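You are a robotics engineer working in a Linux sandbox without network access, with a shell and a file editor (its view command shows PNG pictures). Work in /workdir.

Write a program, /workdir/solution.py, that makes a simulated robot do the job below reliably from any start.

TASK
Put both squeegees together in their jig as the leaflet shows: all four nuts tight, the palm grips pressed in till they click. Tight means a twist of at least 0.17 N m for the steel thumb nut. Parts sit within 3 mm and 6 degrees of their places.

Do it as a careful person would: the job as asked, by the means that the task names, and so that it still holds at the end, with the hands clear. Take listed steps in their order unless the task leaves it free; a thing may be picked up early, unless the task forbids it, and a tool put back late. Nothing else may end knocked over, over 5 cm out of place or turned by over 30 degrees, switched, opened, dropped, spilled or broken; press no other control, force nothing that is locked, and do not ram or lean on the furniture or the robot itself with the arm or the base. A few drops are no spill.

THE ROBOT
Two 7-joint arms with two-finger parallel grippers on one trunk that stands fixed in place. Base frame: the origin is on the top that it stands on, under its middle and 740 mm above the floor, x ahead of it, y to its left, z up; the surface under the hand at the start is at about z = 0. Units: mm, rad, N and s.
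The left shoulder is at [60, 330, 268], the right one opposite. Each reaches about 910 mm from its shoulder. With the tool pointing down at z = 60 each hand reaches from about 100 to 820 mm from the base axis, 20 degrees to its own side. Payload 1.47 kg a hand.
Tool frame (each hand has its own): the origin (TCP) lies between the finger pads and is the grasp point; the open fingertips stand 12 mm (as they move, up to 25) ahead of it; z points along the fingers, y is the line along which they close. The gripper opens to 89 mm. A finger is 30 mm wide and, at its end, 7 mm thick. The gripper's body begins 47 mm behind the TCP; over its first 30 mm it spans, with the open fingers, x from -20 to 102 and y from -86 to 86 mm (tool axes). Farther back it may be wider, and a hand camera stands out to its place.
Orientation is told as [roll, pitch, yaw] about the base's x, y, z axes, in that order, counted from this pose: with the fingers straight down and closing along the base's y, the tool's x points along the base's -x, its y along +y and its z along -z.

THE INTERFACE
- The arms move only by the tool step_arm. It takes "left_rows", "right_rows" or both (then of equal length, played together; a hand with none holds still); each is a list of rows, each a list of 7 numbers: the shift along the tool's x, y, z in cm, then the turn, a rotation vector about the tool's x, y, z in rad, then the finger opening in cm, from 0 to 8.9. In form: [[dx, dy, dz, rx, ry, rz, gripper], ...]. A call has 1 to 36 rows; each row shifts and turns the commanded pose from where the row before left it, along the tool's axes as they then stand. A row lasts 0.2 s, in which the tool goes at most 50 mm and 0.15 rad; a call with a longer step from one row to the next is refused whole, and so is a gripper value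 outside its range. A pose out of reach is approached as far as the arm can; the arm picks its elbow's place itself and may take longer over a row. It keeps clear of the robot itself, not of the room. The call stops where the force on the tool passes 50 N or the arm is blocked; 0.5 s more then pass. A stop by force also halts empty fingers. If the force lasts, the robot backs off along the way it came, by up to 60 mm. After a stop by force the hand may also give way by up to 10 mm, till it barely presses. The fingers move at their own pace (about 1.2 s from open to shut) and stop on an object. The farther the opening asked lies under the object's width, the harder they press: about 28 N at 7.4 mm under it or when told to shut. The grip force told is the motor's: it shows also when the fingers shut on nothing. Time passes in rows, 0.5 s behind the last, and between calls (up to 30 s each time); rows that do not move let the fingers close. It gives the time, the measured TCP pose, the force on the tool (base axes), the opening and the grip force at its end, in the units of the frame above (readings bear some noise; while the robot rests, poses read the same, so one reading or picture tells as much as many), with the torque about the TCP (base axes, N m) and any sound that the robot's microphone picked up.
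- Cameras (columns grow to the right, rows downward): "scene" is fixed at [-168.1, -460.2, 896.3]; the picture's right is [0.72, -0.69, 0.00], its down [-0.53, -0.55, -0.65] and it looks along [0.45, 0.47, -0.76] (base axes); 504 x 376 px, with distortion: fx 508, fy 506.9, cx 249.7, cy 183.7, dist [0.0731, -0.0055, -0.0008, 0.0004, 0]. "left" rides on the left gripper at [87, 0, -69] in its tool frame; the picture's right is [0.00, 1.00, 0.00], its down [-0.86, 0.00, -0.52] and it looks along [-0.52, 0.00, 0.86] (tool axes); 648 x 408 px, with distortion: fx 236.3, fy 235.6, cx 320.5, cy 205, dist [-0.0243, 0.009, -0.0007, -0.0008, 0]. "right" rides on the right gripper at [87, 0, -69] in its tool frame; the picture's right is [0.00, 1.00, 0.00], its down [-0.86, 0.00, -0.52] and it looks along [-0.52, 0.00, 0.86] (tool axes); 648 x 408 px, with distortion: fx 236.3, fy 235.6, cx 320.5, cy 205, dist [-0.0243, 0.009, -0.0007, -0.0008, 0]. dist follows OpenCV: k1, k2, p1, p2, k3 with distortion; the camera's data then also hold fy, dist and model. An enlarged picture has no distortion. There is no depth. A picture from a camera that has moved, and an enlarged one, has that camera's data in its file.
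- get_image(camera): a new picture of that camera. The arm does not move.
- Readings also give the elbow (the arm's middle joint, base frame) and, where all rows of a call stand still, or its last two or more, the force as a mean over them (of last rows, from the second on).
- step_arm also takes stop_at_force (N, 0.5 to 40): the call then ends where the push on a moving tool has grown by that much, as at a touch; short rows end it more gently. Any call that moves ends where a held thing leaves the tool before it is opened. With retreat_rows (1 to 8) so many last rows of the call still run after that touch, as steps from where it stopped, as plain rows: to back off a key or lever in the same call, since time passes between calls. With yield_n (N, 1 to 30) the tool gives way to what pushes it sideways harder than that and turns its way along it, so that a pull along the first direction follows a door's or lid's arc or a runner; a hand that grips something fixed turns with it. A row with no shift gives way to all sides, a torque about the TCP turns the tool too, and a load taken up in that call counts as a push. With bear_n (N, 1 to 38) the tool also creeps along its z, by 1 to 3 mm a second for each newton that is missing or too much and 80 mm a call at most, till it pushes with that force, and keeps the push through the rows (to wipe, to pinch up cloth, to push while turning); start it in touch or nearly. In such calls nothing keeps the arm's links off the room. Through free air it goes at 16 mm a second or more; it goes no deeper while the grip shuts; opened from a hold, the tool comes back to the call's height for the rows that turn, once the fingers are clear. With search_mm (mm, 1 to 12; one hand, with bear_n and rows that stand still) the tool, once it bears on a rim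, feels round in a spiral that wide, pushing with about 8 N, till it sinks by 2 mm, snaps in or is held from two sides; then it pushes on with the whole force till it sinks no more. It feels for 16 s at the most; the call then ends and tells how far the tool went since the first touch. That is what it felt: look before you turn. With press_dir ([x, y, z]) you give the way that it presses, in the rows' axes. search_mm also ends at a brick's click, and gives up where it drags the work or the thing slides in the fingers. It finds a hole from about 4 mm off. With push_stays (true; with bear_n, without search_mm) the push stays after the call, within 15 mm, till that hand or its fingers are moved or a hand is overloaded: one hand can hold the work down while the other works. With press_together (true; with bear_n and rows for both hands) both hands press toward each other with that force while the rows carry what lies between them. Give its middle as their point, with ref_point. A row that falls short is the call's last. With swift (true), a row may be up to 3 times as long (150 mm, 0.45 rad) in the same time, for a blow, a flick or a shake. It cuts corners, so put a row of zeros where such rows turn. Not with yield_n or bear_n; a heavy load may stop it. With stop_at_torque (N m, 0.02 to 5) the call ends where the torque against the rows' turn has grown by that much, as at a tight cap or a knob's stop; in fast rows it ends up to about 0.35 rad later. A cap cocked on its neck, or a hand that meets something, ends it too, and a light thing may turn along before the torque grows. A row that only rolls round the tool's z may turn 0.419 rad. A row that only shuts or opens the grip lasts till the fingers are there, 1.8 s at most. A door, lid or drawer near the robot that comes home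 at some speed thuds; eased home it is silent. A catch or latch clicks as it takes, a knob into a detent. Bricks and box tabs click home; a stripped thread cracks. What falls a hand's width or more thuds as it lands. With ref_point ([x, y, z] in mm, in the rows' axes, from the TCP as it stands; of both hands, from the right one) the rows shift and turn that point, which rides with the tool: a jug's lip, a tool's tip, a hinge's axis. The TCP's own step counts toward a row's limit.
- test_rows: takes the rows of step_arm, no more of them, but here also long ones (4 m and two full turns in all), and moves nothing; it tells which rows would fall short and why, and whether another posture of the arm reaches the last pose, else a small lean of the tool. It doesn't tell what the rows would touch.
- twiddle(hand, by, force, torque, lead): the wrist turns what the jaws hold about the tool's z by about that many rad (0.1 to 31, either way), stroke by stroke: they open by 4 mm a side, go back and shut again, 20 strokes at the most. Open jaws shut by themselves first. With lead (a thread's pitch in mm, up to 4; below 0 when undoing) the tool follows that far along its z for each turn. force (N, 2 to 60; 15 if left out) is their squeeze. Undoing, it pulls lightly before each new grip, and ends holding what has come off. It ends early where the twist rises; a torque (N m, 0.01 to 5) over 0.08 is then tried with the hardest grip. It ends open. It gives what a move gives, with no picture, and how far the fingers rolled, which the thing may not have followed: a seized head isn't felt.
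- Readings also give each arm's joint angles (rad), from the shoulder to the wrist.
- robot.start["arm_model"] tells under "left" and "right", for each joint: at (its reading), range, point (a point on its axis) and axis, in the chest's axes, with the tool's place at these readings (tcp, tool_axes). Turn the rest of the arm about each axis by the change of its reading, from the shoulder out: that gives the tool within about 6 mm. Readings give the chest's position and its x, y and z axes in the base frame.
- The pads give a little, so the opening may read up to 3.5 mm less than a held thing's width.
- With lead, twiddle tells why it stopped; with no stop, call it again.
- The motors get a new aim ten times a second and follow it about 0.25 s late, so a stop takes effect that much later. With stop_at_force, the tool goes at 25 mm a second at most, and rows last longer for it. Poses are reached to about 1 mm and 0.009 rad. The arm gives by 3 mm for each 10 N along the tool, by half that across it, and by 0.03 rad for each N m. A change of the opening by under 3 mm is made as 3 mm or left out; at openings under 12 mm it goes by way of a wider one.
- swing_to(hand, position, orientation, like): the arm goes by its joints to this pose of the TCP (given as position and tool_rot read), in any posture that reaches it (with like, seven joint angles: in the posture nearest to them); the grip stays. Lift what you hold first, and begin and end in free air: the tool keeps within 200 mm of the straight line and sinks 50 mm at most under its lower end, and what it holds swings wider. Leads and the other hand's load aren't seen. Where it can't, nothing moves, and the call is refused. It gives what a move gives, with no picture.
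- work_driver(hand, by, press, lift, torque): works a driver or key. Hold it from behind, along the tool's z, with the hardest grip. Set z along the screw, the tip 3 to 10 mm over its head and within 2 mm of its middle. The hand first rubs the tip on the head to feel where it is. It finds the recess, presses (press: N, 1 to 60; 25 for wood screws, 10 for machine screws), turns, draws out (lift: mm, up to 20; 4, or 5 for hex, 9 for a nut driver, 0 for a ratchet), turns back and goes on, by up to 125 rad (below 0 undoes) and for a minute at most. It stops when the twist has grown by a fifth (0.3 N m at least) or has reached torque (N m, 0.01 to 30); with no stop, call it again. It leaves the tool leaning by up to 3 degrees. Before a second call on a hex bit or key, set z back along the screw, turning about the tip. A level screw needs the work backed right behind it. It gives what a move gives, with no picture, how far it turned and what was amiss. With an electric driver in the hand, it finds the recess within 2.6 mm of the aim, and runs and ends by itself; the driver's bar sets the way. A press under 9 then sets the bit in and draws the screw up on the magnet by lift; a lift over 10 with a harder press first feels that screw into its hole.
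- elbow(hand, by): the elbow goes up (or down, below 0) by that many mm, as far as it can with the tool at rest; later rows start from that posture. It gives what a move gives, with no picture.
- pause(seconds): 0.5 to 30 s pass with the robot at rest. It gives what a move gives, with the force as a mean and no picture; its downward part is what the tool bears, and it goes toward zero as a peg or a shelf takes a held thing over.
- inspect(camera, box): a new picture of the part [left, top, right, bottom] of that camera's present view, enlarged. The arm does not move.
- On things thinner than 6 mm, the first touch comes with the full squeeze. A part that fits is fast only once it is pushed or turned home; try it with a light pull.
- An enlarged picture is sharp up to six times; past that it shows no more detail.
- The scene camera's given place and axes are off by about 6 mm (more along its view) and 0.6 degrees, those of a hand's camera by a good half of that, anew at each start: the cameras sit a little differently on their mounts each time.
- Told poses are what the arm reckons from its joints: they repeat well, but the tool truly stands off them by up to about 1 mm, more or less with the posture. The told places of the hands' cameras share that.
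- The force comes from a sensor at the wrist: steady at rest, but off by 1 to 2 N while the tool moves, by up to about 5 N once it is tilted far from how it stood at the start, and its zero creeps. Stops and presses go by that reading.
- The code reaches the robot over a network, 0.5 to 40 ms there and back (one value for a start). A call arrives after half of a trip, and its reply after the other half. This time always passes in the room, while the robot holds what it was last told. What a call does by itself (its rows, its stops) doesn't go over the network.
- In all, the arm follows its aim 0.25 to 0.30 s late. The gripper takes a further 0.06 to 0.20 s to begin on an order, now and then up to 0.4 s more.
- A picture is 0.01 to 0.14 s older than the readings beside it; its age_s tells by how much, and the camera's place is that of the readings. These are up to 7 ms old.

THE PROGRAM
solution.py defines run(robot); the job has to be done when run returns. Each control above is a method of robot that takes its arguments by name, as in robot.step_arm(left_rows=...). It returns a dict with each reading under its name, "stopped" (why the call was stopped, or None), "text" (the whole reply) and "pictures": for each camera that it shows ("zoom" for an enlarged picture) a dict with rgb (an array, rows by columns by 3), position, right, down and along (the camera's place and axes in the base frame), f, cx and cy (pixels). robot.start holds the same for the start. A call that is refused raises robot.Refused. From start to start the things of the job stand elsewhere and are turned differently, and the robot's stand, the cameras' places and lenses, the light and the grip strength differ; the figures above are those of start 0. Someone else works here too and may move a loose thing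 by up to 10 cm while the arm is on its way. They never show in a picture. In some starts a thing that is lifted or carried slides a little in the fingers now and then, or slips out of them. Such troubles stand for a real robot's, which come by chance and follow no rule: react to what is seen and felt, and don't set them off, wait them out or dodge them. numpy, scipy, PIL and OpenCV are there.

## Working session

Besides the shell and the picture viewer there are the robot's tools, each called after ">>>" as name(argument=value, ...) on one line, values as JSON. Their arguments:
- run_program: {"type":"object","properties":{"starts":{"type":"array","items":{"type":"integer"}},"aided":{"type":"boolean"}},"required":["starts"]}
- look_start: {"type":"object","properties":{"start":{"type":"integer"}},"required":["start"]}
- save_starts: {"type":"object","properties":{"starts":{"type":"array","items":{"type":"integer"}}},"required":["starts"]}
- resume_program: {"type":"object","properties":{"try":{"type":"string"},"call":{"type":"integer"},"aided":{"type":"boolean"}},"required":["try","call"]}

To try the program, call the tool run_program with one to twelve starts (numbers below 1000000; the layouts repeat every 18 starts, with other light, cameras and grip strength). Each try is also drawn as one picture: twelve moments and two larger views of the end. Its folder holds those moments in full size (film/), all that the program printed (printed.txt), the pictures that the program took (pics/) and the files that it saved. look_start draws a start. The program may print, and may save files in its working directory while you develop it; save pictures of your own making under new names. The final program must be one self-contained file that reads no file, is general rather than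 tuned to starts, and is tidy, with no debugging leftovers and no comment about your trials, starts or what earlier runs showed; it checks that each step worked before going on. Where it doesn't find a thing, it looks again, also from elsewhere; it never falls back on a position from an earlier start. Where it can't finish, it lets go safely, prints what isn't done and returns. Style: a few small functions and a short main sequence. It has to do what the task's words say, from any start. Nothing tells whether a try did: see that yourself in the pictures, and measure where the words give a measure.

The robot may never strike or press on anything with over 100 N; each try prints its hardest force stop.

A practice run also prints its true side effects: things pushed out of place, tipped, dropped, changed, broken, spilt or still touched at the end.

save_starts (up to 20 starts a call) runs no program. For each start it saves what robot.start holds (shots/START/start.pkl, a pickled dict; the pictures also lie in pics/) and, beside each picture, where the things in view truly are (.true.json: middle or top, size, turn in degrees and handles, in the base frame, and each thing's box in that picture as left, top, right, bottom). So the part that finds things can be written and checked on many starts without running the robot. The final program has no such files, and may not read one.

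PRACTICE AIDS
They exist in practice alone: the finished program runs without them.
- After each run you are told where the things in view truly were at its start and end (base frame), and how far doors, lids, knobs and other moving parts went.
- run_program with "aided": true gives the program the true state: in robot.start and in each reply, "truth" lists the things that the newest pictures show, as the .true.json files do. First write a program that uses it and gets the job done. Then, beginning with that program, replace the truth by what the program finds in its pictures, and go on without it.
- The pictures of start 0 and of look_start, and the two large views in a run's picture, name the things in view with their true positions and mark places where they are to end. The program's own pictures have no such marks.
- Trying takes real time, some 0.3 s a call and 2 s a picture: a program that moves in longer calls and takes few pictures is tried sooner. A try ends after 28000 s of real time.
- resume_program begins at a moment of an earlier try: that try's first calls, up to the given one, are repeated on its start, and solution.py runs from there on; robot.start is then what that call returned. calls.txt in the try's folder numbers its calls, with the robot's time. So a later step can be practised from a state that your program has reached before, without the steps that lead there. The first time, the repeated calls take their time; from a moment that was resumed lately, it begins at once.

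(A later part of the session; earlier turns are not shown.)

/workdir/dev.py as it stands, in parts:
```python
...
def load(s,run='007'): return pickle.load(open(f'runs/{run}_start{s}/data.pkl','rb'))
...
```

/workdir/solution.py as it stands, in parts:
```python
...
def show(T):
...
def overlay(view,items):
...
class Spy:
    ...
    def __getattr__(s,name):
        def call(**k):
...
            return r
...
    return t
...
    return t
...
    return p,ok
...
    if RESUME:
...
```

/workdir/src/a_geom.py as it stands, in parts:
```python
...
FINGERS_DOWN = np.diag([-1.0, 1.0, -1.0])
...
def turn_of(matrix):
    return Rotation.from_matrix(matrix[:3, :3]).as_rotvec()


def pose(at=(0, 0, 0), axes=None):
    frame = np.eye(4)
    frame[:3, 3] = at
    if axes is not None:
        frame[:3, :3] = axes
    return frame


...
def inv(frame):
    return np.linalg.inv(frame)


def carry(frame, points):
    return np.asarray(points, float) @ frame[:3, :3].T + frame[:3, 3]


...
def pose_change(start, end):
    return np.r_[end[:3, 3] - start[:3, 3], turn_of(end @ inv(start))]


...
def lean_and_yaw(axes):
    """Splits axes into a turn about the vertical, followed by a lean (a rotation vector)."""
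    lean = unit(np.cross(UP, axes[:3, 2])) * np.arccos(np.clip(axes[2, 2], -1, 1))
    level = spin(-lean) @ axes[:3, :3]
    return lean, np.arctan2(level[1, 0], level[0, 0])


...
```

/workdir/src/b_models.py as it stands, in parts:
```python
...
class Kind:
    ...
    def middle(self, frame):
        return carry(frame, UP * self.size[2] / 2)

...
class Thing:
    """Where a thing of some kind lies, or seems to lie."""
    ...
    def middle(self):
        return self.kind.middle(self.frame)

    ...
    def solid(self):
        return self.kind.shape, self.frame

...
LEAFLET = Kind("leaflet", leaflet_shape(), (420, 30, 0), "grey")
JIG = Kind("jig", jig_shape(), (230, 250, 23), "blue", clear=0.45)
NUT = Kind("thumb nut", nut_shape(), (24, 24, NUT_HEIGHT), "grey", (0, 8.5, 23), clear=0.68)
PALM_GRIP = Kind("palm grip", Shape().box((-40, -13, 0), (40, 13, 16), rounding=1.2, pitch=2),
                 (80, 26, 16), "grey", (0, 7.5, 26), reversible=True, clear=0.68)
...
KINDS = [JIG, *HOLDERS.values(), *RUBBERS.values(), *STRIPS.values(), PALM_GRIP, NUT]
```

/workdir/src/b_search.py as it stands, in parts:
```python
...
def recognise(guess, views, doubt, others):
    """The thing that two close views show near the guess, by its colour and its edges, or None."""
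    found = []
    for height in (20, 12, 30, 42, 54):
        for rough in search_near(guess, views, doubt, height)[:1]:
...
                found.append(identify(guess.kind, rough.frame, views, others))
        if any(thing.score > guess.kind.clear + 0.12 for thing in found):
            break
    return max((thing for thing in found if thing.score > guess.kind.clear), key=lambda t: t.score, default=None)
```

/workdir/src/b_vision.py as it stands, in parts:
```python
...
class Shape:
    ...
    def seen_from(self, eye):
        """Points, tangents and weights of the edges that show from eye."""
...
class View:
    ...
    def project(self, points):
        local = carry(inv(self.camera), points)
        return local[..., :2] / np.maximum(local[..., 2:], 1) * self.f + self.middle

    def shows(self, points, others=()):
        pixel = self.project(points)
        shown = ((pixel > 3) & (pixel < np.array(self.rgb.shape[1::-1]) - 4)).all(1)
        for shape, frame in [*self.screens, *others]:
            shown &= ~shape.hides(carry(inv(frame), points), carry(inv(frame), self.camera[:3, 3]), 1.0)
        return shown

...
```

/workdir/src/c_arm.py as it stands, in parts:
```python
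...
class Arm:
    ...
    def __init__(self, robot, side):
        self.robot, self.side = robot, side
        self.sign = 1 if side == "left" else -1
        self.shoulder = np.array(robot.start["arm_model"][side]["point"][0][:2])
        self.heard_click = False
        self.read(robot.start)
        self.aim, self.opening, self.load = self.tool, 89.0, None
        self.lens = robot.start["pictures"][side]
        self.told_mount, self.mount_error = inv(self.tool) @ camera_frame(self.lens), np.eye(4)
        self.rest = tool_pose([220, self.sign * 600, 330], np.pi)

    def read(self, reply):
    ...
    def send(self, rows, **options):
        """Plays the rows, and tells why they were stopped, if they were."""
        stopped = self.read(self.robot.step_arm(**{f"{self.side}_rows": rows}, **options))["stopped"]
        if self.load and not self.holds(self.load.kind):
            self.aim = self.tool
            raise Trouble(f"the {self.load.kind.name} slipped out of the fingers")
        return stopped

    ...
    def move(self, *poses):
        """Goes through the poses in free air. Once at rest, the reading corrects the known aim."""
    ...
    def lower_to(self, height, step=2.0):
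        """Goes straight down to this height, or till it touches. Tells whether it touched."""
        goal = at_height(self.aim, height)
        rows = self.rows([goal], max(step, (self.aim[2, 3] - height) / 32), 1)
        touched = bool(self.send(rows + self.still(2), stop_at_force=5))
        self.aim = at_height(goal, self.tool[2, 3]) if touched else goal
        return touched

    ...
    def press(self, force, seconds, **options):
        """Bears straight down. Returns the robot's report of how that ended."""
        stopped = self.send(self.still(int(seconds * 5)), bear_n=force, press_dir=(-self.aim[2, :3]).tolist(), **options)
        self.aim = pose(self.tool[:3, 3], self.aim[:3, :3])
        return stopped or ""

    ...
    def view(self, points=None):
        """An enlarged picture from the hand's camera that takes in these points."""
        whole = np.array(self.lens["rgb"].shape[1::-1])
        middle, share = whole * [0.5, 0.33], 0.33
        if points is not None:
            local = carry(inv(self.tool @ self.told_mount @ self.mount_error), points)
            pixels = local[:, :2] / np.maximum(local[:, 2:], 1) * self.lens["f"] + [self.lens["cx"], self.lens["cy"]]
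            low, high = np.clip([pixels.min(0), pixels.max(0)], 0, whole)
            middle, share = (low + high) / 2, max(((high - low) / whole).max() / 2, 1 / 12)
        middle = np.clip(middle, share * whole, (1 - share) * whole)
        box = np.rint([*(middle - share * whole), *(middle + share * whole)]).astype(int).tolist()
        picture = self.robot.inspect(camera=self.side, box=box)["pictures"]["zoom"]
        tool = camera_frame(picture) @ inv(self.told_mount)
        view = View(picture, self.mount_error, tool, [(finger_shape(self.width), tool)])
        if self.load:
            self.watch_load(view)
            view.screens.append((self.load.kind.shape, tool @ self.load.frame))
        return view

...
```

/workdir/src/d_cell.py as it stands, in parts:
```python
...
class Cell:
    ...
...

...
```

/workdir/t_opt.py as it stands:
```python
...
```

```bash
        self.leaflet = search(views, [LEAFLET], middle, 900, 0)[:1] or self.leaflet
        self.guesses = search(views, KINDS, middle, 900)
        for thing in self.assembly:
            self.explain(thing)

    def explain(self, thing):
        """Forgets the guesses that were this thing, or a part of it."""
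        self.guesses = [guess for guess in self.guesses if guess.kind.colour != thing.kind.colour
                        or not (thing.covers(guess) or guess.covers(thing))]

    def likeliest(self, kind):
        return sorted((guess for guess in self.guesses if guess.kind is kind), key=lambda guess: -guess.score)

    def calibrate(self, arm):
        """Looks at a rubber from all round. Tells whether that gave the place of the arm's camera."""
        rubbers = [guess for kind in RUBBERS.values() for guess in self.likeliest(kind)[:1]]
        for guess in sorted(rubbers, key=lambda thing: arm.effort(arm.stance(thing.middle(), 200, 0, 0))):
            stances = [arm.stance(guess.middle(), *how) for how in (
                (200, -2.3, 0), (230, -1.5, 0.45), (200, -0.4, -0.3), (260, 0.4, 0), (220, 1.5, 0.45), (220, 2.3, -0.3))]
            views = [arm.view(guess.corners(25)) for tool in stances if self.visit(arm, tool)]
            for rough in search_near(guess, views, 25)[:1] if len(views) > 3 else []:
                box = Shape().box(*rough.kind.shape.boxes[0])
                error, _, score = calibrate(box, rough.frame, views)
                if score > 0.45:
                    arm.mount_error = error
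                    return True
        return False

    def look(self, thing, doubt):
        """Two views, from either side, of a thing and of doubt (mm) around it."""
        arms = [arm for arm in self.arms if arm.load] or self.arms
        distance = max(190, 1.2 * thing.kind.size[0], 2.5 * doubt)
        stances = [(arm, arm.stance(thing.middle(), distance, turn, pitch), -4 * pitch + 0.5 * (arm is not self.busy))
                   for arm in arms for turn in (0, -0.8, 0.8, -1.6, 1.6) for pitch in (0, -0.3, -0.55)]
        for arm, tool, _ in sorted(stances, key=lambda stance: stance[0].effort(stance[1]) + stance[2]):
            sides = [raised(tool @ pose([0, y, 0])) for y in (-50, 50)]
            if self.visit(arm, sides[0], sides[1:]):
                first = arm.view(thing.corners(doubt + 5))
                arm.move(sides[1])
                return [first, arm.view(thing.corners(doubt + 5))]
        return []

    def examine(self, guess, others):
        views = self.look(guess, 22)
        return recognise(guess, views, 22, others) if views else None

    def locate(self, guess, others):
        """The thing that was guessed at, where it seemed to lie or some way from there, or None."""
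        thing = self.examine(guess, others)
        if thing is None:
            near = search_near(guess, self.look(guess, 130), 130)
            near = [rough for rough in near if not any(part.covers(rough) for part in self.assembly[1:]
                                                       if part.kind.colour == rough.kind.colour)]
            thing = self.examine(near[0], others) if near else None
        return thing

    def find(self, kind):
        """A loose thing of this kind, seen from close by."""
        for attempt in range(4):
            if attempt:
                self.survey()
            for guess in self.likeliest(kind)[:3]:
                self.guesses.remove(guess)
                thing = self.locate(guess, self.solids())
                if thing:
                    self.explain(thing)
                    return thing
        raise Trouble(f"no {kind.name} is to be seen")

    def follow_jig(self):
        """Finds the jig again, in case it was moved, and its parts with it."""
        jig = self.assembly[0]
        found = self.locate(jig, ())
        if found is None:
            raise Trouble("the jig is not to be seen")
        change = found.frame @ inv(jig.frame)
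        for thing in self.assembly:
            thing.frame = change @ thing.frame
E
cat > src/e_plan.py <<'E'


# ---------------------------------------------------------------- choosing the arm and the grasp

Hold = namedtuple("Hold", "cost tool slant")     # the tool in the thing's frame; the thing's slant when set aside
Move = namedtuple("Move", "arm frame hold goal seat")
FINGER_ROOM = 14.0
SHELVES = (-97, -58, JIG_TOP), (97, -58, JIG_TOP)     # free places on the jig, for a change of grasp


def pads_at(point, width, yaw, pitch, along=None):
    """The tool's pose with the pads over the point, and their lowest corner at its height.
    along is the place across the pads that meets the thing."""
    tool, tip = tool_pose([0, 0, 0], yaw, pitch), tip_reach(width)
    along = np.clip(-25 * pitch, -9, 9) if along is None else along
    offset = carry(tool, [along, 0, tip - 4])
    offset[2] = carry(tool, [-15 * np.sign(pitch), 0, tip])[2]
    return shifted(tool, point - offset)


def holds(thing):
    """The ways to take hold of a thing. A nut that doesn't stand on its collar is to be turned over."""
    y, height, width = thing.kind.hold
    if thing.kind is not NUT:
        return [Hold(abs(x) / 20 + 10 * abs(pitch), pads_at([x, y, height], width, yaw, pitch), 0)
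                for x in (0, -22, 22) for yaw in (0, np.pi) for pitch in (0, -0.35, 0.35)]
    if thing.frame[2, 2] > 0.7:
        return [Hold(-10 * pitch, pads_at([0, 0, height + 6 * pitch], width, 0, pitch), 0) for pitch in (0, -0.3, -0.5)]
    if thing.frame[2, 2] < -0.7:
        head_down = inv(pose(UP * NUT_HEIGHT, spin([0, np.pi, 0])))
        return [Hold(0, head_down @ pads_at([0, 0, 2.5], width, 0, 1.05), np.pi / 2 + 0.35)]
    lying = inv(pose([-12, 0, width / 2], spin([0, np.pi / 2, 0])))
    return [Hold(0, lying @ pads_at([0, 0, 3], width, np.pi, -0.17, along=-5), 0.35)] + [
        Hold(30 - 10 * pitch, lying @ pads_at([0, 0, 3], width, yaw, pitch), np.pi / 2)
        for yaw in (0, np.pi) for pitch in (0, -0.3, -0.5)]


def equals(kind, frame):
    """The poses that differ from this one only by a turn that the thing doesn't show."""
    count = 12 if kind is NUT and abs(frame[2, 2]) > 0.7 else 2 if kind.reversible else 1
    return [frame @ flat([0, 0, 0], 2 * np.pi * k / count) for k in range(count)]


def shelf_poses(cell, kind, slant):
    """The ways in which a thing can be set aside on the jig, at this slant."""
    if kind not in (NUT, PALM_GRIP):
        return []
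    yaws = (-np.pi / 2, np.pi / 2) if kind is PALM_GRIP else (0, np.pi) if slant > 1 else np.arange(12) * np.pi / 6
    half = kind.size[2] / 2
    return [cell.assembly[0].frame @ flat(shelf, yaw) @ pose(UP * (half + 3 * (slant > 0)), spin([0, slant, 0]))
            @ pose(-UP * half) for shelf in SHELVES for yaw in yaws]


def ranked(cell, arm, kind, hold, places):
    """The places (a pose, a height above it, and a tag) at which the hand has room with this hold,
    the best first, each with its cost in front."""
    balls, found = hand_balls(kind.hold[2] + FINGER_ROOM), []
    for frame, height, tag in places:
        tool = shifted(frame @ hold.tool, UP * height)
        cost = arm.effort(tool)
        over_table = carry(tool, balls[:, :3])[:, 2] - 1.1 * balls[:, 3]
        if cost < np.inf and over_table.min() > -1 and gap(balls, tool, cell.leaflet + cell.assembly) > 0.5:
            near = [guess for guess in cell.guesses if guess.score > 0.5
                    and np.linalg.norm(guess.middle() - tool[:3, 3]) < 250]
            found.append((cost + 0.5 * max(0, 10 - gap(balls, tool, near)), frame, tool, tag))
    return sorted(found, key=lambda place: place[0])


def best_move(cell, thing, choices):
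    """The easiest move of the thing that an arm can make, or None. choices gives for each hold
    the places to which it may go."""
    options, sources = [], [(frame, 0, None) for frame in equals(thing.kind, thing.frame)]
    for arm, (hold, places) in itertools.product(cell.arms, choices):
        picks = ranked(cell, arm, thing.kind, hold, sources)
        puts = ranked(cell, arm, thing.kind, hold, places) if picks else []
        if puts:
            options.append((hold.cost + picks[0][0] + puts[0][0] + 0.3 * (arm is not cell.busy), arm, hold, picks, puts))
    for _, arm, hold, picks, puts in sorted(options, key=lambda option: option[0]):
        pick = next((place for place in picks if cell.way(arm, place[2])), None)
        put = pick and next((place for place in puts if cell.way(arm, place[2])), None)
        if put:
            return Move(arm, pick[1], hold, put[1], put[3])
    return None


def plan(cell, thing, seats):
    """A move that takes the thing to one of the seats, or else to a place where it lies handier."""
    kind, ways = thing.kind, holds(thing)
    direct = ways if kind is not NUT else ways[:1] if thing.frame[2, 2] > 0.7 else []
    places = [(frame, seat.entry, seat) for seat in seats for frame in equals(kind, seat.frame())]
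    move = best_move(cell, thing, [(hold, places) for hold in direct]) or best_move(
        cell, thing, [(hold, [(frame, 2, None) for frame in shelf_poses(cell, kind, hold.slant)]) for hold in ways])
    if move is None:
        raise Trouble(f"no arm can take the {kind.name} to its place")
    return move
E
cat > src/f_main.py <<'E'


# ---------------------------------------------------------------- moving parts

TIGHT = 0.26    # N m


class Seat:
    """Where a part belongs, in the frame of the thing that takes it. It first meets that thing at entry
    (mm above its place), and is surely caught by it below caught. finish makes it fast."""

    def __init__(self, kind, base, at, entry, caught, finish):
        self.kind, self.base, self.at = kind, base, at
        self.entry, self.caught, self.finish = entry, caught, finish
        self.part = None

    def frame(self):
        return self.base.frame @ pose(self.at)


def pick(cell, thing, move):
    """Takes hold of the thing and lifts it, after a last look at where it lies."""
    arm, kind = move.arm, thing.kind
    cell.go(arm, shifted(move.frame @ move.hold.tool, UP * 45))
    arm.grip(kind.hold[2] + FINGER_ROOM)
    frame, score = fit(kind.shape, move.frame, [arm.view(thing.corners(12))], 4, lying_play(0.3, 0.002), cell.solids())
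    if score < kind.clear - 0.05:
        raise Trouble(f"the {kind.name} is no longer where it was")
    if kind is NUT and abs(frame[2, 2]) > 0.7:
        frame = pose(frame[:3, 3], move.frame[:3, :3])
    grasp = frame @ move.hold.tool
    arm.home_in(shifted(grasp, UP * 40))
    if arm.lower_to(grasp[2, 3], step=3):
        if arm.tool[2, 3] > grasp[2, 3] + 2.5:
            raise Trouble(f"something is in the way of the fingers at the {kind.name}")
        arm.move(shifted(arm.aim, UP * 1.5))
    arm.grip(0)
    if not arm.holds(kind):
        arm.grip(min(89, max(arm.width, kind.hold[2]) + FINGER_ROOM))
        raise Trouble(f"the fingers missed the {kind.name}")
    arm.load, thing.frame = Thing(kind, inv(arm.tool) @ frame), frame
    arm.rise()


def set_down(cell, arm, frame):
    """Puts the load down gently at this pose."""
    put = frame @ inv(arm.load.frame)
    cell.go(arm, shifted(put, UP * 25))
    arm.lower_to(put[2, 3] - 20)
    cell.guesses.append(Thing(arm.load.kind, arm.tool @ arm.load.frame, 2.0))
    arm.let_go()
    arm.rise()


def sight_seat(cell, arm, seat, turn):
    """Looks past the load at its seat, from beside it, and corrects where both are thought to be."""
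    base, views = seat.base, []
    over = raised(seat.frame() @ turn @ inv(arm.load.frame))
    for side in (-55, 55, -25, 25, 0):
        if len(views) < 2 and cell.visit(arm, raised(over @ pose([-25, side, 0]))):
            views.append(arm.view(np.vstack([base.corners(5), carry(arm.tool, arm.load.corners(8))])))
    others = [thing.solid() for thing in cell.assembly if thing is not base]
    frame, score = fit(base.kind.shape, base.frame, views, 4, lying_play(0.5, 0.001), others) if views else (None, 0)
    if score > base.kind.clear - 0.05:
        base.frame = frame
    return score > base.kind.clear - 0.05


def insert(cell, arm, seat, goal):
    """Lowers the load into its seat till that has caught it, and lets go."""
    turn, load = inv(seat.frame()) @ goal, arm.load
    for twist in (0, 0.008, -0.008, 0):
        if not sight_seat(cell, arm, seat, turn):
            cell.follow_jig()
            continue
        put = lambda: seat.frame() @ turn @ flat([0, 0, 0], twist) @ inv(load.frame)
        cell.go(arm, shifted(put(), UP * (seat.entry + 20)))
        arm.view(carry(arm.tool, load.corners(8)))
        arm.home_in(shifted(put(), UP * (seat.entry + 8)))
        arm.lower_to(put()[2, 3] - 3)
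        if arm.tool[2, 3] > put()[2, 3] + seat.caught - 1:
            arm.press(10, 1, search_mm=4)
        if arm.tool[2, 3] < put()[2, 3] + seat.caught:
            arm.move(shifted(arm.aim, UP * 0.5))
            frame = arm.tool @ load.frame
            arm.let_go()
            return frame
        arm.rise()
    raise Trouble(f"the {seat.kind.name} does not go into its place")


def push(cell, arm, seat, frame, point, force):
    """Bears on a point of the part's top with shut fingers. Tells whether the part is down in its seat then."""
    arm.rise()
    arm.grip(0)
    yaw = lean_and_yaw(arm.aim[:3, :3] @ FINGERS_DOWN)[1]
    tool = tool_pose(carry(seat.frame(), [*point, seat.kind.size[2] + tip_reach(0)]), yaw)
    cell.go(arm, shifted(tool, UP * (seat.entry + 12)))
    if arm.lower_to(tool[2, 3] - 3):
        arm.press(force, 2)
    height = arm.tool[2, 3] - tool[2, 3]
    arm.rise()
    return abs(height) < 2.5


def leave(cell, arm, seat, frame):
    """A holder lies in its pocket by its own weight."""
    return True


def push_down(cell, arm, seat, frame):
    """Pushes a rubber or a strip down its studs."""
    y = STUD_Y - seat.at[1]
    return any(push(cell, arm, seat, frame, (x, y), 10) for x in (0, -18, 18))


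def press_till_click(cell, arm, seat, frame):
    arm.heard_click = False
    return any(push(cell, arm, seat, frame, (x, 0), 38) and arm.heard_click for x in (0, -12, 12))


def tighten(cell, arm, seat, frame):
    """Screws the nut down, with the hand upright over the stud, till the twist has twice risen to TIGHT."""
    yaw = lean_and_yaw(arm.aim[:3, :3] @ FINGERS_DOWN)[1]
    arm.home_in(pads_at(frame[:3, 3] + UP * NUT.hold[1], NUT.hold[2], yaw, 0))
    stops = 0
    for _ in range(8):
        stopped = arm.twist(3 if stops else 31, TIGHT)
        stops = stops + 1 if "rose to the torque" in stopped else 0
        if stops == 2 or "hold nothing" in stopped:
            break
    return stops == 2


def check_seat(cell, seat):
    """The part as the pictures show it at its seat, and whether it sits in its place."""
    kind, place = seat.kind, seat.frame()
    frame, score = fit(kind.shape, place, cell.look(Thing(kind, place), 12), 4, lying_play(3, 0.03), cell.solids())
    frame = levelled(kind, frame)
    sits = np.linalg.norm(frame[:3, 3] - place[:3, 3]) < 2.5 and frame[2, 2] > np.cos(0.04)
    return Thing(kind, frame, score), sits and score > kind.clear - 0.05


def bring(cell, thing, seats):
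    """Moves the thing into one of the seats and makes it fast, or sets it aside for a better grasp."""
    move = plan(cell, thing, seats)
    arm, seat = move.arm, move.seat
    pick(cell, thing, move)
    if seat is None:
        return set_down(cell, arm, move.goal)
    thing.frame = insert(cell, arm, seat, move.goal)
    fast = seat.finish(cell, arm, seat, thing.frame)
    arm.rise()
    part, sits = check_seat(cell, seat)
    if not (fast and sits):
        raise Trouble(f"the {seat.kind.name} is not fast in its place")
    seat.part = part
    cell.assembly.append(part)


def recover(cell, thing):
    """After a mishap with the thing: puts it back if it is still held, and notes where to look for it."""
    arm = cell.busy
    if arm.load and arm.holds(thing.kind):
        arm.rise()
        return set_down(cell, arm, thing.frame)
    if arm.load:
        thing.frame = at_height(levelled(thing.kind, arm.tool @ arm.load.frame), 10)
        arm.let_go()
    arm.rise()
    cell.guesses.append(Thing(thing.kind, thing.frame, 2.0))


def fill(cell, *seats):
    """Puts a part into each of these seats, which are all of one kind."""
    for _ in range(4 + 4 * len(seats)):
        thing = cell.find(seats[0].kind)
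        try:
            bring(cell, thing, [seat for seat in seats if not seat.part])
        except Trouble as trouble:
            print(f"{trouble}: trying again")
            recover(cell, thing)
        if all(seat.part for seat in seats):
            return
    raise Trouble(f"the {seats[0].kind.name} could not be fitted")


# ---------------------------------------------------------------- the job

def assemble(cell):
    cell.get_ready()
    jig = cell.find(JIG)
    cell.assembly.append(jig)
    holders = {}
    for size in ("long", "short"):
        pocket = Seat(HOLDERS[size], jig, (0, POCKET_Y[size], JIG_TOP), 5, 3.5, leave)
        fill(cell, pocket)
        holders[size] = pocket.part
    for size, holder in holders.items():
        fill(cell, Seat(RUBBERS[size], holder, (0, STUD_Y - 9, LIP), 27, 22, push_down))
    for size, holder in holders.items():
        fill(cell, Seat(STRIPS[size], holder, (0, STUD_Y, LIP + 9), 18, 13, push_down))
    fill(cell, *[Seat(NUT, holder, (x, STUD_Y, LIP + 17), 10, 8.7, tighten)
                 for size, holder in holders.items() for x in stud_xs(LENGTHS[size])])
    fill(cell, *[Seat(PALM_GRIP, holder, (0, SOCKET_Y, BLOCK), 4, 3.3, press_till_click) for holder in holders.values()])


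def run(robot):
    cell = Cell(robot)
    try:
        assemble(cell)
        print("Both squeegees are put together.")
    except Trouble as trouble:
        print(f"Not finished: {trouble}.")
    cell.use(None)
E
cat > mk.sh <<'E'
#!/bin/sh
cd /workdir && cat src/a_geom.py src/b_vision.py src/b_models.py src/b_search.py src/c_arm.py src/d_cell.py src/e_plan.py src/f_main.py "$@" > solution.py && python -c "import solution"
E
./mk.sh && wc -l solution.py
sed -i "s/for f in ('a_geom','b_vision','b_models','b_search','c_arm')/for f in ('a_geom','b_vision','b_models','b_search','c_arm','d_cell','e_plan','f_main')/" dev.py
cat > tr.py <<'E'
from dev import *
import time,sys
errs=pickle.load(open('errs007.pkl','rb')); rng=np.random.default_rng(0)
for s in errs:
    D=load(s); groups={}; out=[]
    for e in D['data']:
        if e['tag'].startswith('close'): groups.setdefault((e['tag'],tuple(e['thing']['centre'])),[]).append(e)
    for es in groups.values():
        t=es[0]['thing']; K=kind_for(t['name']); vs=[mkview(e,errs[s][e['side']]) for e in es]
        c=np.array(t['centre'])+np.r_[rng.uniform(-8,8,2),0]; g=Thing(K,flat([*c[:2],7],0))
        col=[round(r.score,2) for h in (20,12) for r in search_near(g,vs,22,h)[:1]]
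        t0=time.time(); th=recognise(g,vs,22,()); dt=time.time()-t0
        wrong=[]
        for W in KINDS[1:]:
            if W is not K and W.colour==K.colour and W.size[0]<K.size[0]+1:
                r=Thing(W,flat([*t['centre'][:2],7],np.radians(t['yaw']))@pose([(K.size[0]-W.size[0])/2,0,0])); w=search_near(r,vs,22)[:1]
                if w and w[0].score>0.45: wrong.append(f"{W.name[:7]} {w[0].score:.2f}")
        if th is None: out.append(f"{K.name[:9]} NONE {col}"); continue
        d=th.middle()-t['centre']; dy=np.degrees(wrap(lean_and_yaw(th.frame)[1]-np.radians(t['yaw'])))
        if K.reversible: dy=(dy+90)%180-90
        out.append(f"{K.name[:9]} c{max(col)} e{th.score:.2f} {np.abs(d).max():.1f}mm"+(f" {dy:.0f}d" if K is not NUT else '')+f" t{np.degrees(np.arccos(th.frame[2,2])):.0f}/{t['tilt']} {dt:.0f}s {' '.join(wrong)}")
    print(s,' | '.join(out))
E
timeout 550 python tr.py
```

```text
1247 solution.py
2 long hold c0.82 e0.76 0.5mm 0d t5/5 2s  | long clam c0.99 e0.73 0.8mm 0d t0/0 0s palm gr 0.46 thumb n 0.52 | palm grip c0.92 e0.86 0.8mm -0d t0/0 1s thumb n 0.53 | thumb nut c0.91 e0.89 1.7mm t0/0 2s  | thumb nut c0.86 e0.85 1.2mm t90/90 2s  | jig c0.82 e0.67 1.6mm -0d t0/0 3s  | short hol c0.91 e0.73 1.0mm 0d t0/0 1s  | short cla c0.99 e0.80 0.8mm -0d t0/0 0s thumb n 0.54 | thumb nut c0.84 e0.91 1.0mm t0/0 2s  | thumb nut c0.94 e0.87 1.2mm t90/90 3s  | palm grip c1.0 e0.91 0.8mm -0d t0/0 1s thumb n 0.51
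8 long hold c0.88 e0.72 0.9mm 0d t0/0 2s  | long clam c0.99 e0.72 0.8mm 0d t0/0 1s palm gr 0.45 thumb n 0.52 | palm grip c0.99 e0.93 1.0mm -0d t0/0 1s thumb n 0.56 | thumb nut c0.9 e0.82 1.0mm t90/90 2s  | thumb nut c0.98 e0.88 1.1mm t0/0 2s  | jig c0.72 e0.67 1.8mm 1d t0/0 3s  | short hol c0.93 e0.74 0.5mm 0d t0/0 1s  | short cla c0.99 e0.82 0.6mm -0d t0/0 0s thumb n 0.52 | thumb nut c0.88 e0.93 1.0mm t0/0 2s  | thumb nut c0.95 e0.90 1.0mm t0/0 2s  | palm grip c1.0 e0.90 0.5mm 0d t0/0 1s thumb n 0.50
12 jig c0.82 e0.61 1.4mm 0d t0/0 3s  | long hold c0.84 e0.73 1.9mm 0d t5/4 2s  | long clam c0.99 e0.71 0.8mm 0d t0/0 0s short c 0.46 palm gr 0.46 thumb n 0.52 | short cla c0.99 e0.79 0.9mm 0d t0/0 0s palm gr 0.46 thumb n 0.53 | thumb nut c0.91 e0.89 1.1mm t0/0 2s  | thumb nut c0.92 e0.89 1.2mm t0/0 2s  | palm grip c0.97 e0.84 1.4mm 0d t0/0 1s thumb n 0.55 | palm grip c1.0 e0.82 0.7mm 0d t0/0 1s thumb n 0.54 | short hol c0.92 e0.72 0.5mm 0d t0/0 1s  | thumb nut c0.87 e0.90 0.7mm t0/0 2s  | thumb nut c0.89 e0.90 1.5mm t0/0 2s 
13 long hold c0.86 e0.80 0.6mm 0d t0/0 2s  | long clam c0.99 e0.73 0.7mm -0d t0/0 1s palm gr 0.45 thumb n 0.51 | thumb nut c0.83 e0.89 0.6mm t0/0 2s  | thumb nut c0.88 e0.89 2.1mm t0/0 2s  | palm grip c0.97 e0.86 0.5mm -0d t0/0 1s thumb n 0.53 | jig c0.81 e0.67 1.5mm 0d t0/0 3s  | short hol c0.88 e0.79 1.0mm 0d t0/0 2s  | short cla c0.99 e0.77 0.7mm -0d t0/0 0s palm gr 0.46 thumb n 0.54 | thumb nut c0.88 e0.88 0.9mm t0/0 2s  | thumb nut c0.91 e0.86 1.7mm t0/0 2s  | palm grip c1.0 e0.93 1.0mm -0d t0/0 1s thumb n 0.54
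15 long hold c0.9 e0.74 1.1mm 0d t0/0 2s  | long clam c0.99 e0.75 1.1mm 0d t0/0 0s thumb n 0.51 | thumb nut c0.91 e0.89 1.4mm t0/0 2s  | thumb nut c0.96 e0.88 1.7mm t0/0 2s  | palm grip c0.93 e0.90 1.4mm -1d t19/19 1s thumb n 0.50 | jig c0.79 e0.64 1.4mm -0d t0/0 3s  | short hol c0.92 e0.74 0.8mm 0d t0/0 1s  | short cla c0.99 e0.78 0.5mm -0d t0/0 0s palm gr 0.45 thumb n 0.52 | palm grip c1.0 e0.88 1.0mm -0d t0/0 1s thumb n 0.52 | thumb nut c0.89 e0.90 0.7mm t0/0 2s  | thumb nut c0.95 e0.86 0.8mm t90/90 2s 
17 long hold c0.88 e0.78 0.7mm 0d t6/6 2s  | long clam c0.99 e0.80 0.8mm 0d t0/0 0s thumb n 0.51 | thumb nut c0.9 e0.89 0.8mm t0/0 2s  | thumb nut c0.88 e0.91 0.6mm t0/0 2s  | palm grip c0.96 e0.85 0.6mm 0d t0/0 1s thumb n 0.55 | jig c0.79 e0.70 0.9mm 1d t0/0 3s  | short hol c0.91 e0.80 1.5mm 0d t0/0 2s  | short cla c0.99 e0.82 1.1mm 0d t0/0 0s palm gr 0.46 thumb n 0.54 | thumb nut c0.86 e0.93 0.8mm t0/0 2s  | palm grip c1.0 e0.91 1.2mm 0d t0/0 1s thumb n 0.55 | thumb nut c0.92 e0.85 1.2mm t0/0 2s 
```

```bash
cd /workdir && python - <<'E'
def sub(path, old, new, count=1):
    s=open(path).read(); assert s.count(old)>=1,(path,old[:60]); open(path,'w').write(s.replace(old,new,count))
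sub('src/b_search.py','if rough.score > 0.5:','if rough.score > 0.62 or guess.kind is JIG:')
E
cat > t_log.py <<'E'

import pickle, time, traceback
np.set_printoptions(precision=1,suppress=True,linewidth=200)
LOG=[None]; SPY=[None]; CELL_=[None]; SEATS=[]; RESUME=None; SAVE_ALL=False
def log(*a):
    if LOG[0] is None: LOG[0]=open('log.txt','w')
    print(f'[{SPY[0].n} {SPY[0].t:.0f}s]',*a,file=LOG[0],flush=True)
def show(T):
    l,y=lean_and_yaw(T[:3,:3]); return f"{T[:3,3]} y{np.degrees(y):.1f}"+(f" lean{np.degrees(l[:2])}" if np.abs(l).max()>0.003 else '')
def showtool(T): return show(T@pose(axes=FINGERS_DOWN))
def delta(T): return f"{T[:3,3]}r{np.degrees(turn_of(T))}"
def overlay(view,items):
    im=view.rgb[:,:,::-1].copy()
    for shape,frame in items:
        p,t,w=shape.seen_from(carry(inv(frame),view.camera[:3,3])); p=carry(frame,p)
        ok=np.ones(len(p),bool) if any(s is shape for s,_ in view.screens) else view.shows(p)
        for u,v in view.project(p[ok]): cv2.circle(im,(int(u*16),int(v*16)),12,(0,0,255),-1,cv2.LINE_AA,4)
    return im
def save(views,items,name):
    if views: cv2.imwrite(f'o{SPY[0].n:04d}_{name.replace(" ","_")}.jpg',np.hstack([overlay(v,items)[:400,:640] for v in views[:2]]))
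class Spy:
    def __init__(s,robot): s.r=robot; s.start=robot.start; s.Refused=robot.Refused; s.truth=[]; s.n=0; s.t=0; s.counts=defaultdict(int)
    def __getattr__(s,name):
        def call(**k):
            s.n+=1; s.counts[name]+=1; r=getattr(s.r,name)(**k); s.t=r.get('t',s.t); s.last=r
            if r.get('pictures'): s.truth=r.get('truth',[])
            extra=' / '.join(l[:170] for l in r['text'].split('\n') if not l.startswith(('left_','right_','chest','t:','truth')))
            if name=='twiddle' or 'bear_n' in k or (r.get('stopped') and 'stop_at_force' not in k) or 'heard' in r['text'] or 'short' in r['text'] and name=='step_arm':
                log('     ~',name,{a:b for a,b in k.items() if 'rows' not in a and a not in('press_dir','hand','lead')},'|',extra.replace('; the commanded pose is now the measured one',''))
            return r
        return call
def truth(thing):
    w=thing.kind.name.split(); T=[t for t in SPY[0].truth if all(x in t['name'] for x in w)]
    if not T: return ''
    t=min(T,key=lambda t:np.linalg.norm(thing.middle()-t['centre']))
    return f"| true d{thing.middle()-t['centre']} y{t['yaw']} tilt{t['tilt']}"
def patch(owner,name):
    def deco(f):
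        old=getattr(owner,name) if owner else globals()[name]; new=lambda *a,**k:f(old,*a,**k)
        setattr(owner,name,new) if owner else globals().__setitem__(name,new)
    return deco
LOOKS=[[]]
@patch(Arm,'view')
def _(old,arm,*a):
    v=old(arm,*a); LOOKS[0]=LOOKS[0][-1:]+[v]; return v
@patch(None,'calibrate')
def _(old,shape,frame,views):
    e,f,s=old(shape,frame,views); log('calib',len(views),delta(e),show(f),round(s,2)); return e,f,s
@patch(Cell,'survey')
def _(old,cell):
    old(cell); log('survey',[show(l.frame) for l in cell.leaflet],'; '.join(f"{k.name[:8]} "+' '.join(f"{g.score:.2f}" for g in cell.likeliest(k)[:5 if k is NUT else 3 if k is PALM_GRIP else 2]) for k in KINDS))
@patch(Cell,'examine')
def _(old,cell,guess,others):
    t=old(cell,guess,others)
    log('examine',guess.kind.name,guess.middle().round(),round(guess.score,2),cell.busy.side,'->',t and f"{show(t.frame)} sc {t.score:.2f} {truth(t)}")
    if t is None or SAVE_ALL: save(LOOKS[0],[(t or guess).solid()],'examine')
    return t
@patch(None,'plan')
def _(old,cell,thing,seats):
    n=SPY[0].n; m=old(cell,thing,seats); log(' plan',m.arm.side,'cost',m.hold.cost,'from',showtool(m.frame@m.hold.tool),'to',showtool(m.goal@m.hold.tool),'seat' if m.seat else 'ASIDE','calls',SPY[0].n-n); return m
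@patch(None,'pick')
def _(old,cell,thing,move):
    try: old(cell,thing,move)
    except Trouble: save(LOOKS[0][-1:],[thing.solid()],'pick'); raise
    log('  picked: refit',delta(inv(move.frame)@thing.frame),'w',move.arm.width,'hold off',delta(move.arm.load.frame@move.hold.tool))
@patch(Arm,'watch_load')
def _(old,arm,view):
    f=arm.load.frame; old(arm,view); d=pose_change(f,arm.load.frame); odd=np.abs(d[:3]).max()>1.5 or np.abs(d[3:]).max()>0.015 or arm.load.score<0.55
    if odd or np.abs(d[:3]).max()>0.25: log('   in hand',d[:3],np.degrees(d[3:]),round(arm.load.score,2),'SLID' if odd else '')
    if odd or SAVE_ALL: save([view],[(arm.load.kind.shape,view.tool@arm.load.frame)],'held')
@patch(None,'sight_seat')
def _(old,cell,arm,seat,turn):
    f=seat.base.frame; ok=old(cell,arm,seat,turn); log('  sight',ok,delta(inv(f)@seat.base.frame),'sc',round(LASTFIT[0],2),'load sc',round(arm.load.score,2)); CUR[0]=(seat,turn)
    if not ok or SAVE_ALL: save(LOOKS[0],[seat.base.solid()],'sight')
    return ok
LASTFIT=[0]; CUR=[None]
@patch(None,'fit')
def _(old,*a,**k):
    r=old(*a,**k); LASTFIT[0]=r[1]; return r
def rel(arm):
    if arm.load and CUR[0] and CUR[0][0].kind is arm.load.kind: return 'part vs seat '+delta(inv(CUR[0][0].frame()@CUR[0][1])@arm.tool@arm.load.frame)
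    return f'z {arm.tool[2,3]:.1f}'
@patch(Arm,'lower_to')
def _(old,arm,height,**k):
    t=old(arm,height,**k)
    if t or arm.load: log('   lowered',t,f'over goal {arm.tool[2,3]-height:.1f}',rel(arm),'F',SPY[0].last[f'{arm.side}_contact_force'])
    return t
@patch(Arm,'press')
def _(old,arm,*a,**k):
    z=arm.tool[2,3]; t=old(arm,*a,**k); log('   pressed',f'dz {arm.tool[2,3]-z:.1f}',rel(arm)); return t
@patch(Arm,'twist')
def _(old,arm,*a,**k):
    p=arm.tool[:3,3]; t=old(arm,*a,**k); log('   twisted',arm.tool[:3,3]-p,arm.tool[:3,3],'j7',arm.joints[6]); return t
@patch(None,'check_seat')
def _(old,cell,seat):
    p,ok=old(cell,seat); log('  check',ok,(inv(seat.frame())@p.frame)[:3,3],f'tilt {np.degrees(np.arccos(min(1,p.frame[2,2]))):.1f} sc {p.score:.2f}',truth(p))
    if not ok or SAVE_ALL: save(LOOKS[0],[p.solid()],'check')
    return p,ok
@patch(None,'recover')
def _(old,cell,thing):
    log('TROUBLE',traceback.format_exc().strip().split('\n')[-1]); old(cell,thing)
ALL=KINDS+[LEAFLET]
pack=lambda things:[(ALL.index(t.kind),t.frame,t.score) for t in things]
unpack=lambda rows:[Thing(ALL[k],f,s) for k,f,s in rows]
@patch(Cell,'find')
def _(old,cell,kind):
    if RESUME and kind is JIG and cell.assembly: return cell.assembly.pop(0)
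    pickle.dump(dict(guesses=pack(cell.guesses),leaflet=pack(cell.leaflet),assembly=pack(cell.assembly),surveys=cell.surveys,busy=cell.arms.index(cell.busy),
        arms=[{k:getattr(a,k) for k in('aim','opening','told_mount','mount_error')} for a in cell.arms],done=[s.part and cell.assembly.index(s.part) for s in SEATS]),open(f'state{SPY[0].n:04d}.pkl','wb'))
    log('FIND',kind.name); return old(cell,kind)
@patch(Seat,'__init__')
def _(old,seat,*a,**k):
    old(seat,*a,**k); SEATS.append(seat)
    if RESUME and len(SEATS)<=len(STATE['done']) and STATE['done'][len(SEATS)-1]: seat.part=STATE['things'][STATE['done'][len(SEATS)-1]]
    if RESUME: CELL_[0].assembly=CELL_[0].assembly if len(SEATS)>1 else list(STATE['things'])
@patch(None,'fill')
def _(old,cell,*seats):
    if not all(s.part for s in seats): old(cell,*seats)
@patch(Cell,'get_ready')
def _(old,cell):
    CELL_[0]=cell
    if not RESUME: return old(cell)
    STATE['things']=unpack(STATE['assembly']); cell.assembly=list(STATE['things']); cell.guesses=unpack(STATE['guesses']); cell.leaflet=unpack(STATE['leaflet']); cell.surveys=STATE['surveys']; cell.busy=cell.arms[STATE['busy']]
    for a,d in zip(cell.arms,STATE['arms']): a.__dict__.update(d)
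STATE={}
@patch(None,'run')
def _(old,robot):
    t0=time.time(); spy=SPY[0]=Spy(robot)
    if RESUME:
        folder=f'/workdir/runs/{RESUME[0]}'; STATE.update(pickle.load(open(f'{folder}/state{RESUME[1]:04d}.pkl','rb'))); spy.n=RESUME[1]
        spy.start={**pickle.load(open(f'{folder}/first.pkl','rb')),**{k:v for k,v in robot.start.items() if k not in('pictures','truth')}}
    pickle.dump(dict(spy.start),open('first.pkl','wb'))
    try: old(spy)
    finally: log('END',dict(spy.counts),f'real {time.time()-t0:.0f}s')
E
echo "SAVE_ALL=True" > t_opt.py; ./mk.sh t_log.py t_opt.py
```

```text
(no output)
```

>>> run_program(starts=[14,2,12,17], aided=true)

```text
start 14: the program ran to its end; ended at 1252 s after 732 calls; force stops 0; side effects: none; picture: runs/015_start14/film.png
truly, at the start (base frame, mm): squeegee jig middle [370.0, -20.0, 12.0], turned -90.0 degrees; long squeegee holder middle [502.0, 332.0, 25.0], turned 95.0 degrees; green squeegee rubber middle [389.0, -315.0, 20.0], turned -90.0 degrees; long clamp strip middle [314.0, 275.0, 19.0], turned -90.0 degrees; short squeegee holder middle [488.0, -315.0, 25.0], turned -90.0 degrees; orange squeegee rubber middle [389.0, 275.0, 20.0], turned -90.0 degrees; short clamp strip middle [314.0, -315.0, 19.0], turned -90.0 degrees; steel thumb nut middle [174.0, 315.0, 9.0], turned 129.0 degrees; steel thumb nut middle [186.0, 253.0, 9.0], turned -80.0 degrees; palm grip middle [130.0, 188.0, 8.0], turned -31.0 degrees; steel thumb nut middle [250.0, -360.0, 17.0], turned -90.0 degrees; steel thumb nut middle [163.0, -373.0, 9.0], turned 169.0 degrees; palm grip middle [250.0, -245.0, 16.0], turned -90.0 degrees; squeegees parts board middle [380.0, -315.0, 8.0], turned -90.0 degrees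; squeegees parts board middle [380.0, 275.0, 8.0], turned -90.0 degrees; leaflet middle [655.0, -20.0, 133.0], turned -90.0 degrees
truly, at the end (base frame, mm): squeegee jig middle [370.0, -20.0, 12.0], turned -90.0 degrees; long squeegee holder middle [326.0, -15.0, 40.0], turned 90.0 degrees; green squeegee rubber middle [389.0, -315.0, 20.0], turned -90.0 degrees; long clamp strip middle [314.0, 275.0, 19.0], turned -90.0 degrees; short squeegee holder middle [488.0, -315.0, 25.0], turned -90.0 degrees; orange squeegee rubber middle [389.0, 275.0, 20.0], turned -90.0 degrees; short clamp strip middle [314.0, -315.0, 19.0], turned -90.0 degrees; steel thumb nut middle [174.0, 315.0, 9.0], turned 129.0 degrees; steel thumb nut middle [186.0, 253.0, 9.0], turned -80.0 degrees; palm grip middle [130.0, 188.0, 8.0], turned -31.0 degrees; steel thumb nut middle [250.0, -360.0, 17.0], turned -90.0 degrees; steel thumb nut middle [163.0, -373.0, 9.0], turned 169.0 degrees; palm grip middle [250.0, -245.0, 16.0], turned -90.0 degrees
the long holder slipped out of the fingers: trying again
the long holder does not go into its place: trying again
the long holder does not go into its place: trying again
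the long holder does not go into its place: trying again
the long holder slipped out of the fingers: trying again
the long holder does not go into its place: trying again
the long holder slipped out of the fingers: trying again
the long holder does not go into its place: trying again
Not finished: the long holder could not be fitted.

start 2: the program ran to its end; ended at 1476 s after 788 calls; force stops 1, the hardest at 75 N; side effects: none; picture: runs/015_start2/film.png
truly, at the start (base frame, mm): squeegee jig middle [370.0, -120.0, 12.0], turned -90.0 degrees; long squeegee holder middle [564.0, 241.0, 24.0], turned 121.0 degrees; green squeegee rubber middle [389.0, -415.0, 20.0], turned -90.0 degrees; long clamp strip middle [314.0, 175.0, 19.0], turned -90.0 degrees; short squeegee holder middle [514.0, -542.0, 25.0], turned 68.0 degrees; orange squeegee rubber middle [389.0, 175.0, 20.0], turned -90.0 degrees; short clamp strip middle [314.0, -415.0, 19.0], turned -90.0 degrees; palm grip middle [242.0, 57.0, 16.0], turned 8.0 degrees; steel thumb nut middle [255.0, -426.0, 17.0], turned 169.0 degrees; steel thumb nut middle [266.0, -578.0, 11.0], turned 0.0 degrees; palm grip middle [250.0, -345.0, 16.0], turned -90.0 degrees; leaflet middle [655.0, -120.0, 133.0], turned -90.0 degrees; squeegees parts board middle [380.0, 175.0, 8.0], turned -90.0 degrees; squeegees parts board middle [380.0, -415.0, 8.0], turned -90.0 degrees
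truly, at the end (base frame, mm): squeegee jig middle [370.0, -120.0, 12.0], turned -90.0 degrees; long squeegee holder middle [439.0, -120.0, 35.0], turned -90.0 degrees; green squeegee rubber middle [406.0, -121.0, 29.0], turned -90.0 degrees; long clamp strip middle [416.0, -119.0, 38.0], turned -90.0 degrees; short squeegee holder middle [318.0, -120.0, 35.0], turned -90.0 degrees; orange squeegee rubber middle [285.0, -119.0, 30.0], turned -90.0 degrees; short clamp strip middle [294.0, -120.0, 38.0], turned 90.0 degrees; steel thumb nut middle [416.0, -180.0, 51.0], turned -151.0 degrees; palm grip middle [242.0, 57.0, 16.0], turned 8.0 degrees; steel thumb nut middle [416.0, -60.0, 51.0], turned -148.0 degrees; palm grip middle [250.0, -345.0, 16.0], turned -90.0 degrees; squeegees parts board middle [380.0, -415.0, 8.0], turned -90.0 degrees
the right arm finds no clear way: trying again
the right arm finds no clear way: trying again
the right arm finds no clear way: trying again
the thumb nut slipped out of the fingers: trying again
Not finished: the left arm was stopped: stopped in row 5 (left hand): the force on the tool passed its limit at 75 N (the readings are from after the stop); the commanded pose is now the measured one.

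start 12: the program ran to its end; ended at 1033 s after 601 calls; force stops 0; side effects: none; picture: runs/015_start12/film.png
truly, at the start (base frame, mm): squeegee jig middle [320.0, 330.0, 12.0], turned -90.0 degrees; long squeegee holder middle [513.0, 731.0, 24.0], turned 130.0 degrees; green squeegee rubber middle [339.0, 35.0, 20.0], turned -90.0 degrees; long clamp strip middle [264.0, 625.0, 19.0], turned -90.0 degrees; short squeegee holder middle [451.0, -49.0, 25.0], turned 116.0 degrees; orange squeegee rubber middle [339.0, 625.0, 20.0], turned -90.0 degrees; short clamp strip middle [264.0, 35.0, 19.0], turned -90.0 degrees; steel thumb nut middle [99.0, 689.0, 9.0], turned 23.0 degrees; steel thumb nut middle [24.0, 731.0, 9.0], turned 110.0 degrees; palm grip middle [71.0, 540.0, 8.0], turned 77.0 degrees; steel thumb nut middle [200.0, -10.0, 17.0], turned -90.0 degrees; steel thumb nut middle [113.0, -104.0, 9.0], turned 90.0 degrees; palm grip middle [202.0, 80.0, 16.0], turned -90.0 degrees; squeegees parts board middle [330.0, 35.0, 8.0], turned -90.0 degrees; leaflet middle [610.0, 323.0, 133.0], turned -89.0 degrees; squeegees parts board middle [330.0, 625.0, 8.0], turned -90.0 degrees
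truly, at the end (base frame, mm): squeegee jig middle [320.0, 330.0, 12.0], turned -90.0 degrees; long squeegee holder middle [282.0, 322.0, 40.0], turned 94.0 degrees; green squeegee rubber middle [339.0, 35.0, 20.0], turned -90.0 degrees; long clamp strip middle [264.0, 625.0, 19.0], turned -90.0 degrees; short squeegee holder middle [451.0, -49.0, 25.0], turned 116.0 degrees; orange squeegee rubber middle [339.0, 625.0, 20.0], turned -90.0 degrees; short clamp strip middle [264.0, 35.0, 19.0], turned -90.0 degrees; steel thumb nut middle [99.0, 689.0, 9.0], turned 23.0 degrees; steel thumb nut middle [24.0, 731.0, 9.0], turned 110.0 degrees; palm grip middle [71.0, 540.0, 8.0], turned 77.0 degrees; steel thumb nut middle [200.0, -10.0, 17.0], turned -90.0 degrees; steel thumb nut middle [113.0, -104.0, 9.0], turned 90.0 degrees; palm grip middle [202.0, 80.0, 16.0], turned -90.0 degrees; squeegees parts board middle [330.0, 625.0, 8.0], turned -90.0 degrees
the left arm falls short of its goal: trying again
the long holder is no longer where it was: trying again
the long holder slipped out of the fingers: trying again
the long holder slipped out of the fingers: trying again
the long holder does not go into its place: trying again
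the long holder slipped out of the fingers: trying again
the long holder does not go into its place: trying again
the long holder does not go into its place: trying again
Not finished: the long holder could not be fitted.

start 17: the program ran to its end; ended at 1720 s after 729 calls; force stops 0; side effects: none; picture: runs/015_start17/film.png
truly, at the start (base frame, mm): squeegee jig middle [290.0, -25.0, 12.0], turned 0.0 degrees; long squeegee holder middle [547.0, 307.0, 25.0], turned -125.0 degrees; green squeegee rubber middle [389.0, -315.0, 20.0], turned -90.0 degrees; long clamp strip middle [314.0, 275.0, 19.0], turned -90.0 degrees; short squeegee holder middle [489.0, -416.0, 25.0], turned -77.0 degrees; orange squeegee rubber middle [389.0, 275.0, 20.0], turned -90.0 degrees; short clamp strip middle [314.0, -315.0, 19.0], turned -90.0 degrees; steel thumb nut middle [255.0, 374.0, 17.0], turned 71.0 degrees; steel thumb nut middle [231.0, 270.0, 17.0], turned 106.0 degrees; palm grip middle [110.0, 171.0, 8.0], turned 34.0 degrees; steel thumb nut middle [250.0, -360.0, 17.0], turned -90.0 degrees; palm grip middle [250.0, -245.0, 16.0], turned -90.0 degrees; squeegees parts board middle [380.0, -315.0, 8.0], turned -90.0 degrees; squeegees parts board middle [380.0, 275.0, 8.0], turned -90.0 degrees; leaflet middle [655.0, -20.0, 133.0], turned -90.0 degrees
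truly, at the end (base frame, mm): squeegee jig middle [290.0, -25.0, 12.0], turned 0.0 degrees; long squeegee holder middle [289.0, 44.0, 35.0], turned 0.0 degrees; green squeegee rubber middle [290.0, 12.0, 29.0], turned 0.0 degrees; long clamp strip middle [290.0, 21.0, 38.0], turned 0.0 degrees; short squeegee holder middle [290.0, -77.0, 35.0], turned 0.0 degrees; orange squeegee rubber middle [290.0, -110.0, 29.0], turned 1.0 degrees; short clamp strip middle [290.0, -101.0, 38.0], turned -180.0 degrees; steel thumb nut middle [248.0, -101.0, 51.0], turned -21.0 degrees; steel thumb nut middle [350.0, 21.0, 51.0], turned 68.0 degrees; palm grip middle [290.0, -60.0, 48.0], turned 0.0 degrees; steel thumb nut middle [332.0, -100.0, 51.0], turned -77.0 degrees; steel thumb nut middle [230.0, 20.0, 51.0], turned 113.0 degrees; palm grip middle [289.0, 61.0, 48.0], turned 0.0 degrees
the short holder slipped out of the fingers: trying again
the short holder slipped out of the fingers: trying again
something is in the way of the fingers at the thumb nut: trying again
Both squeegees are put together.
```

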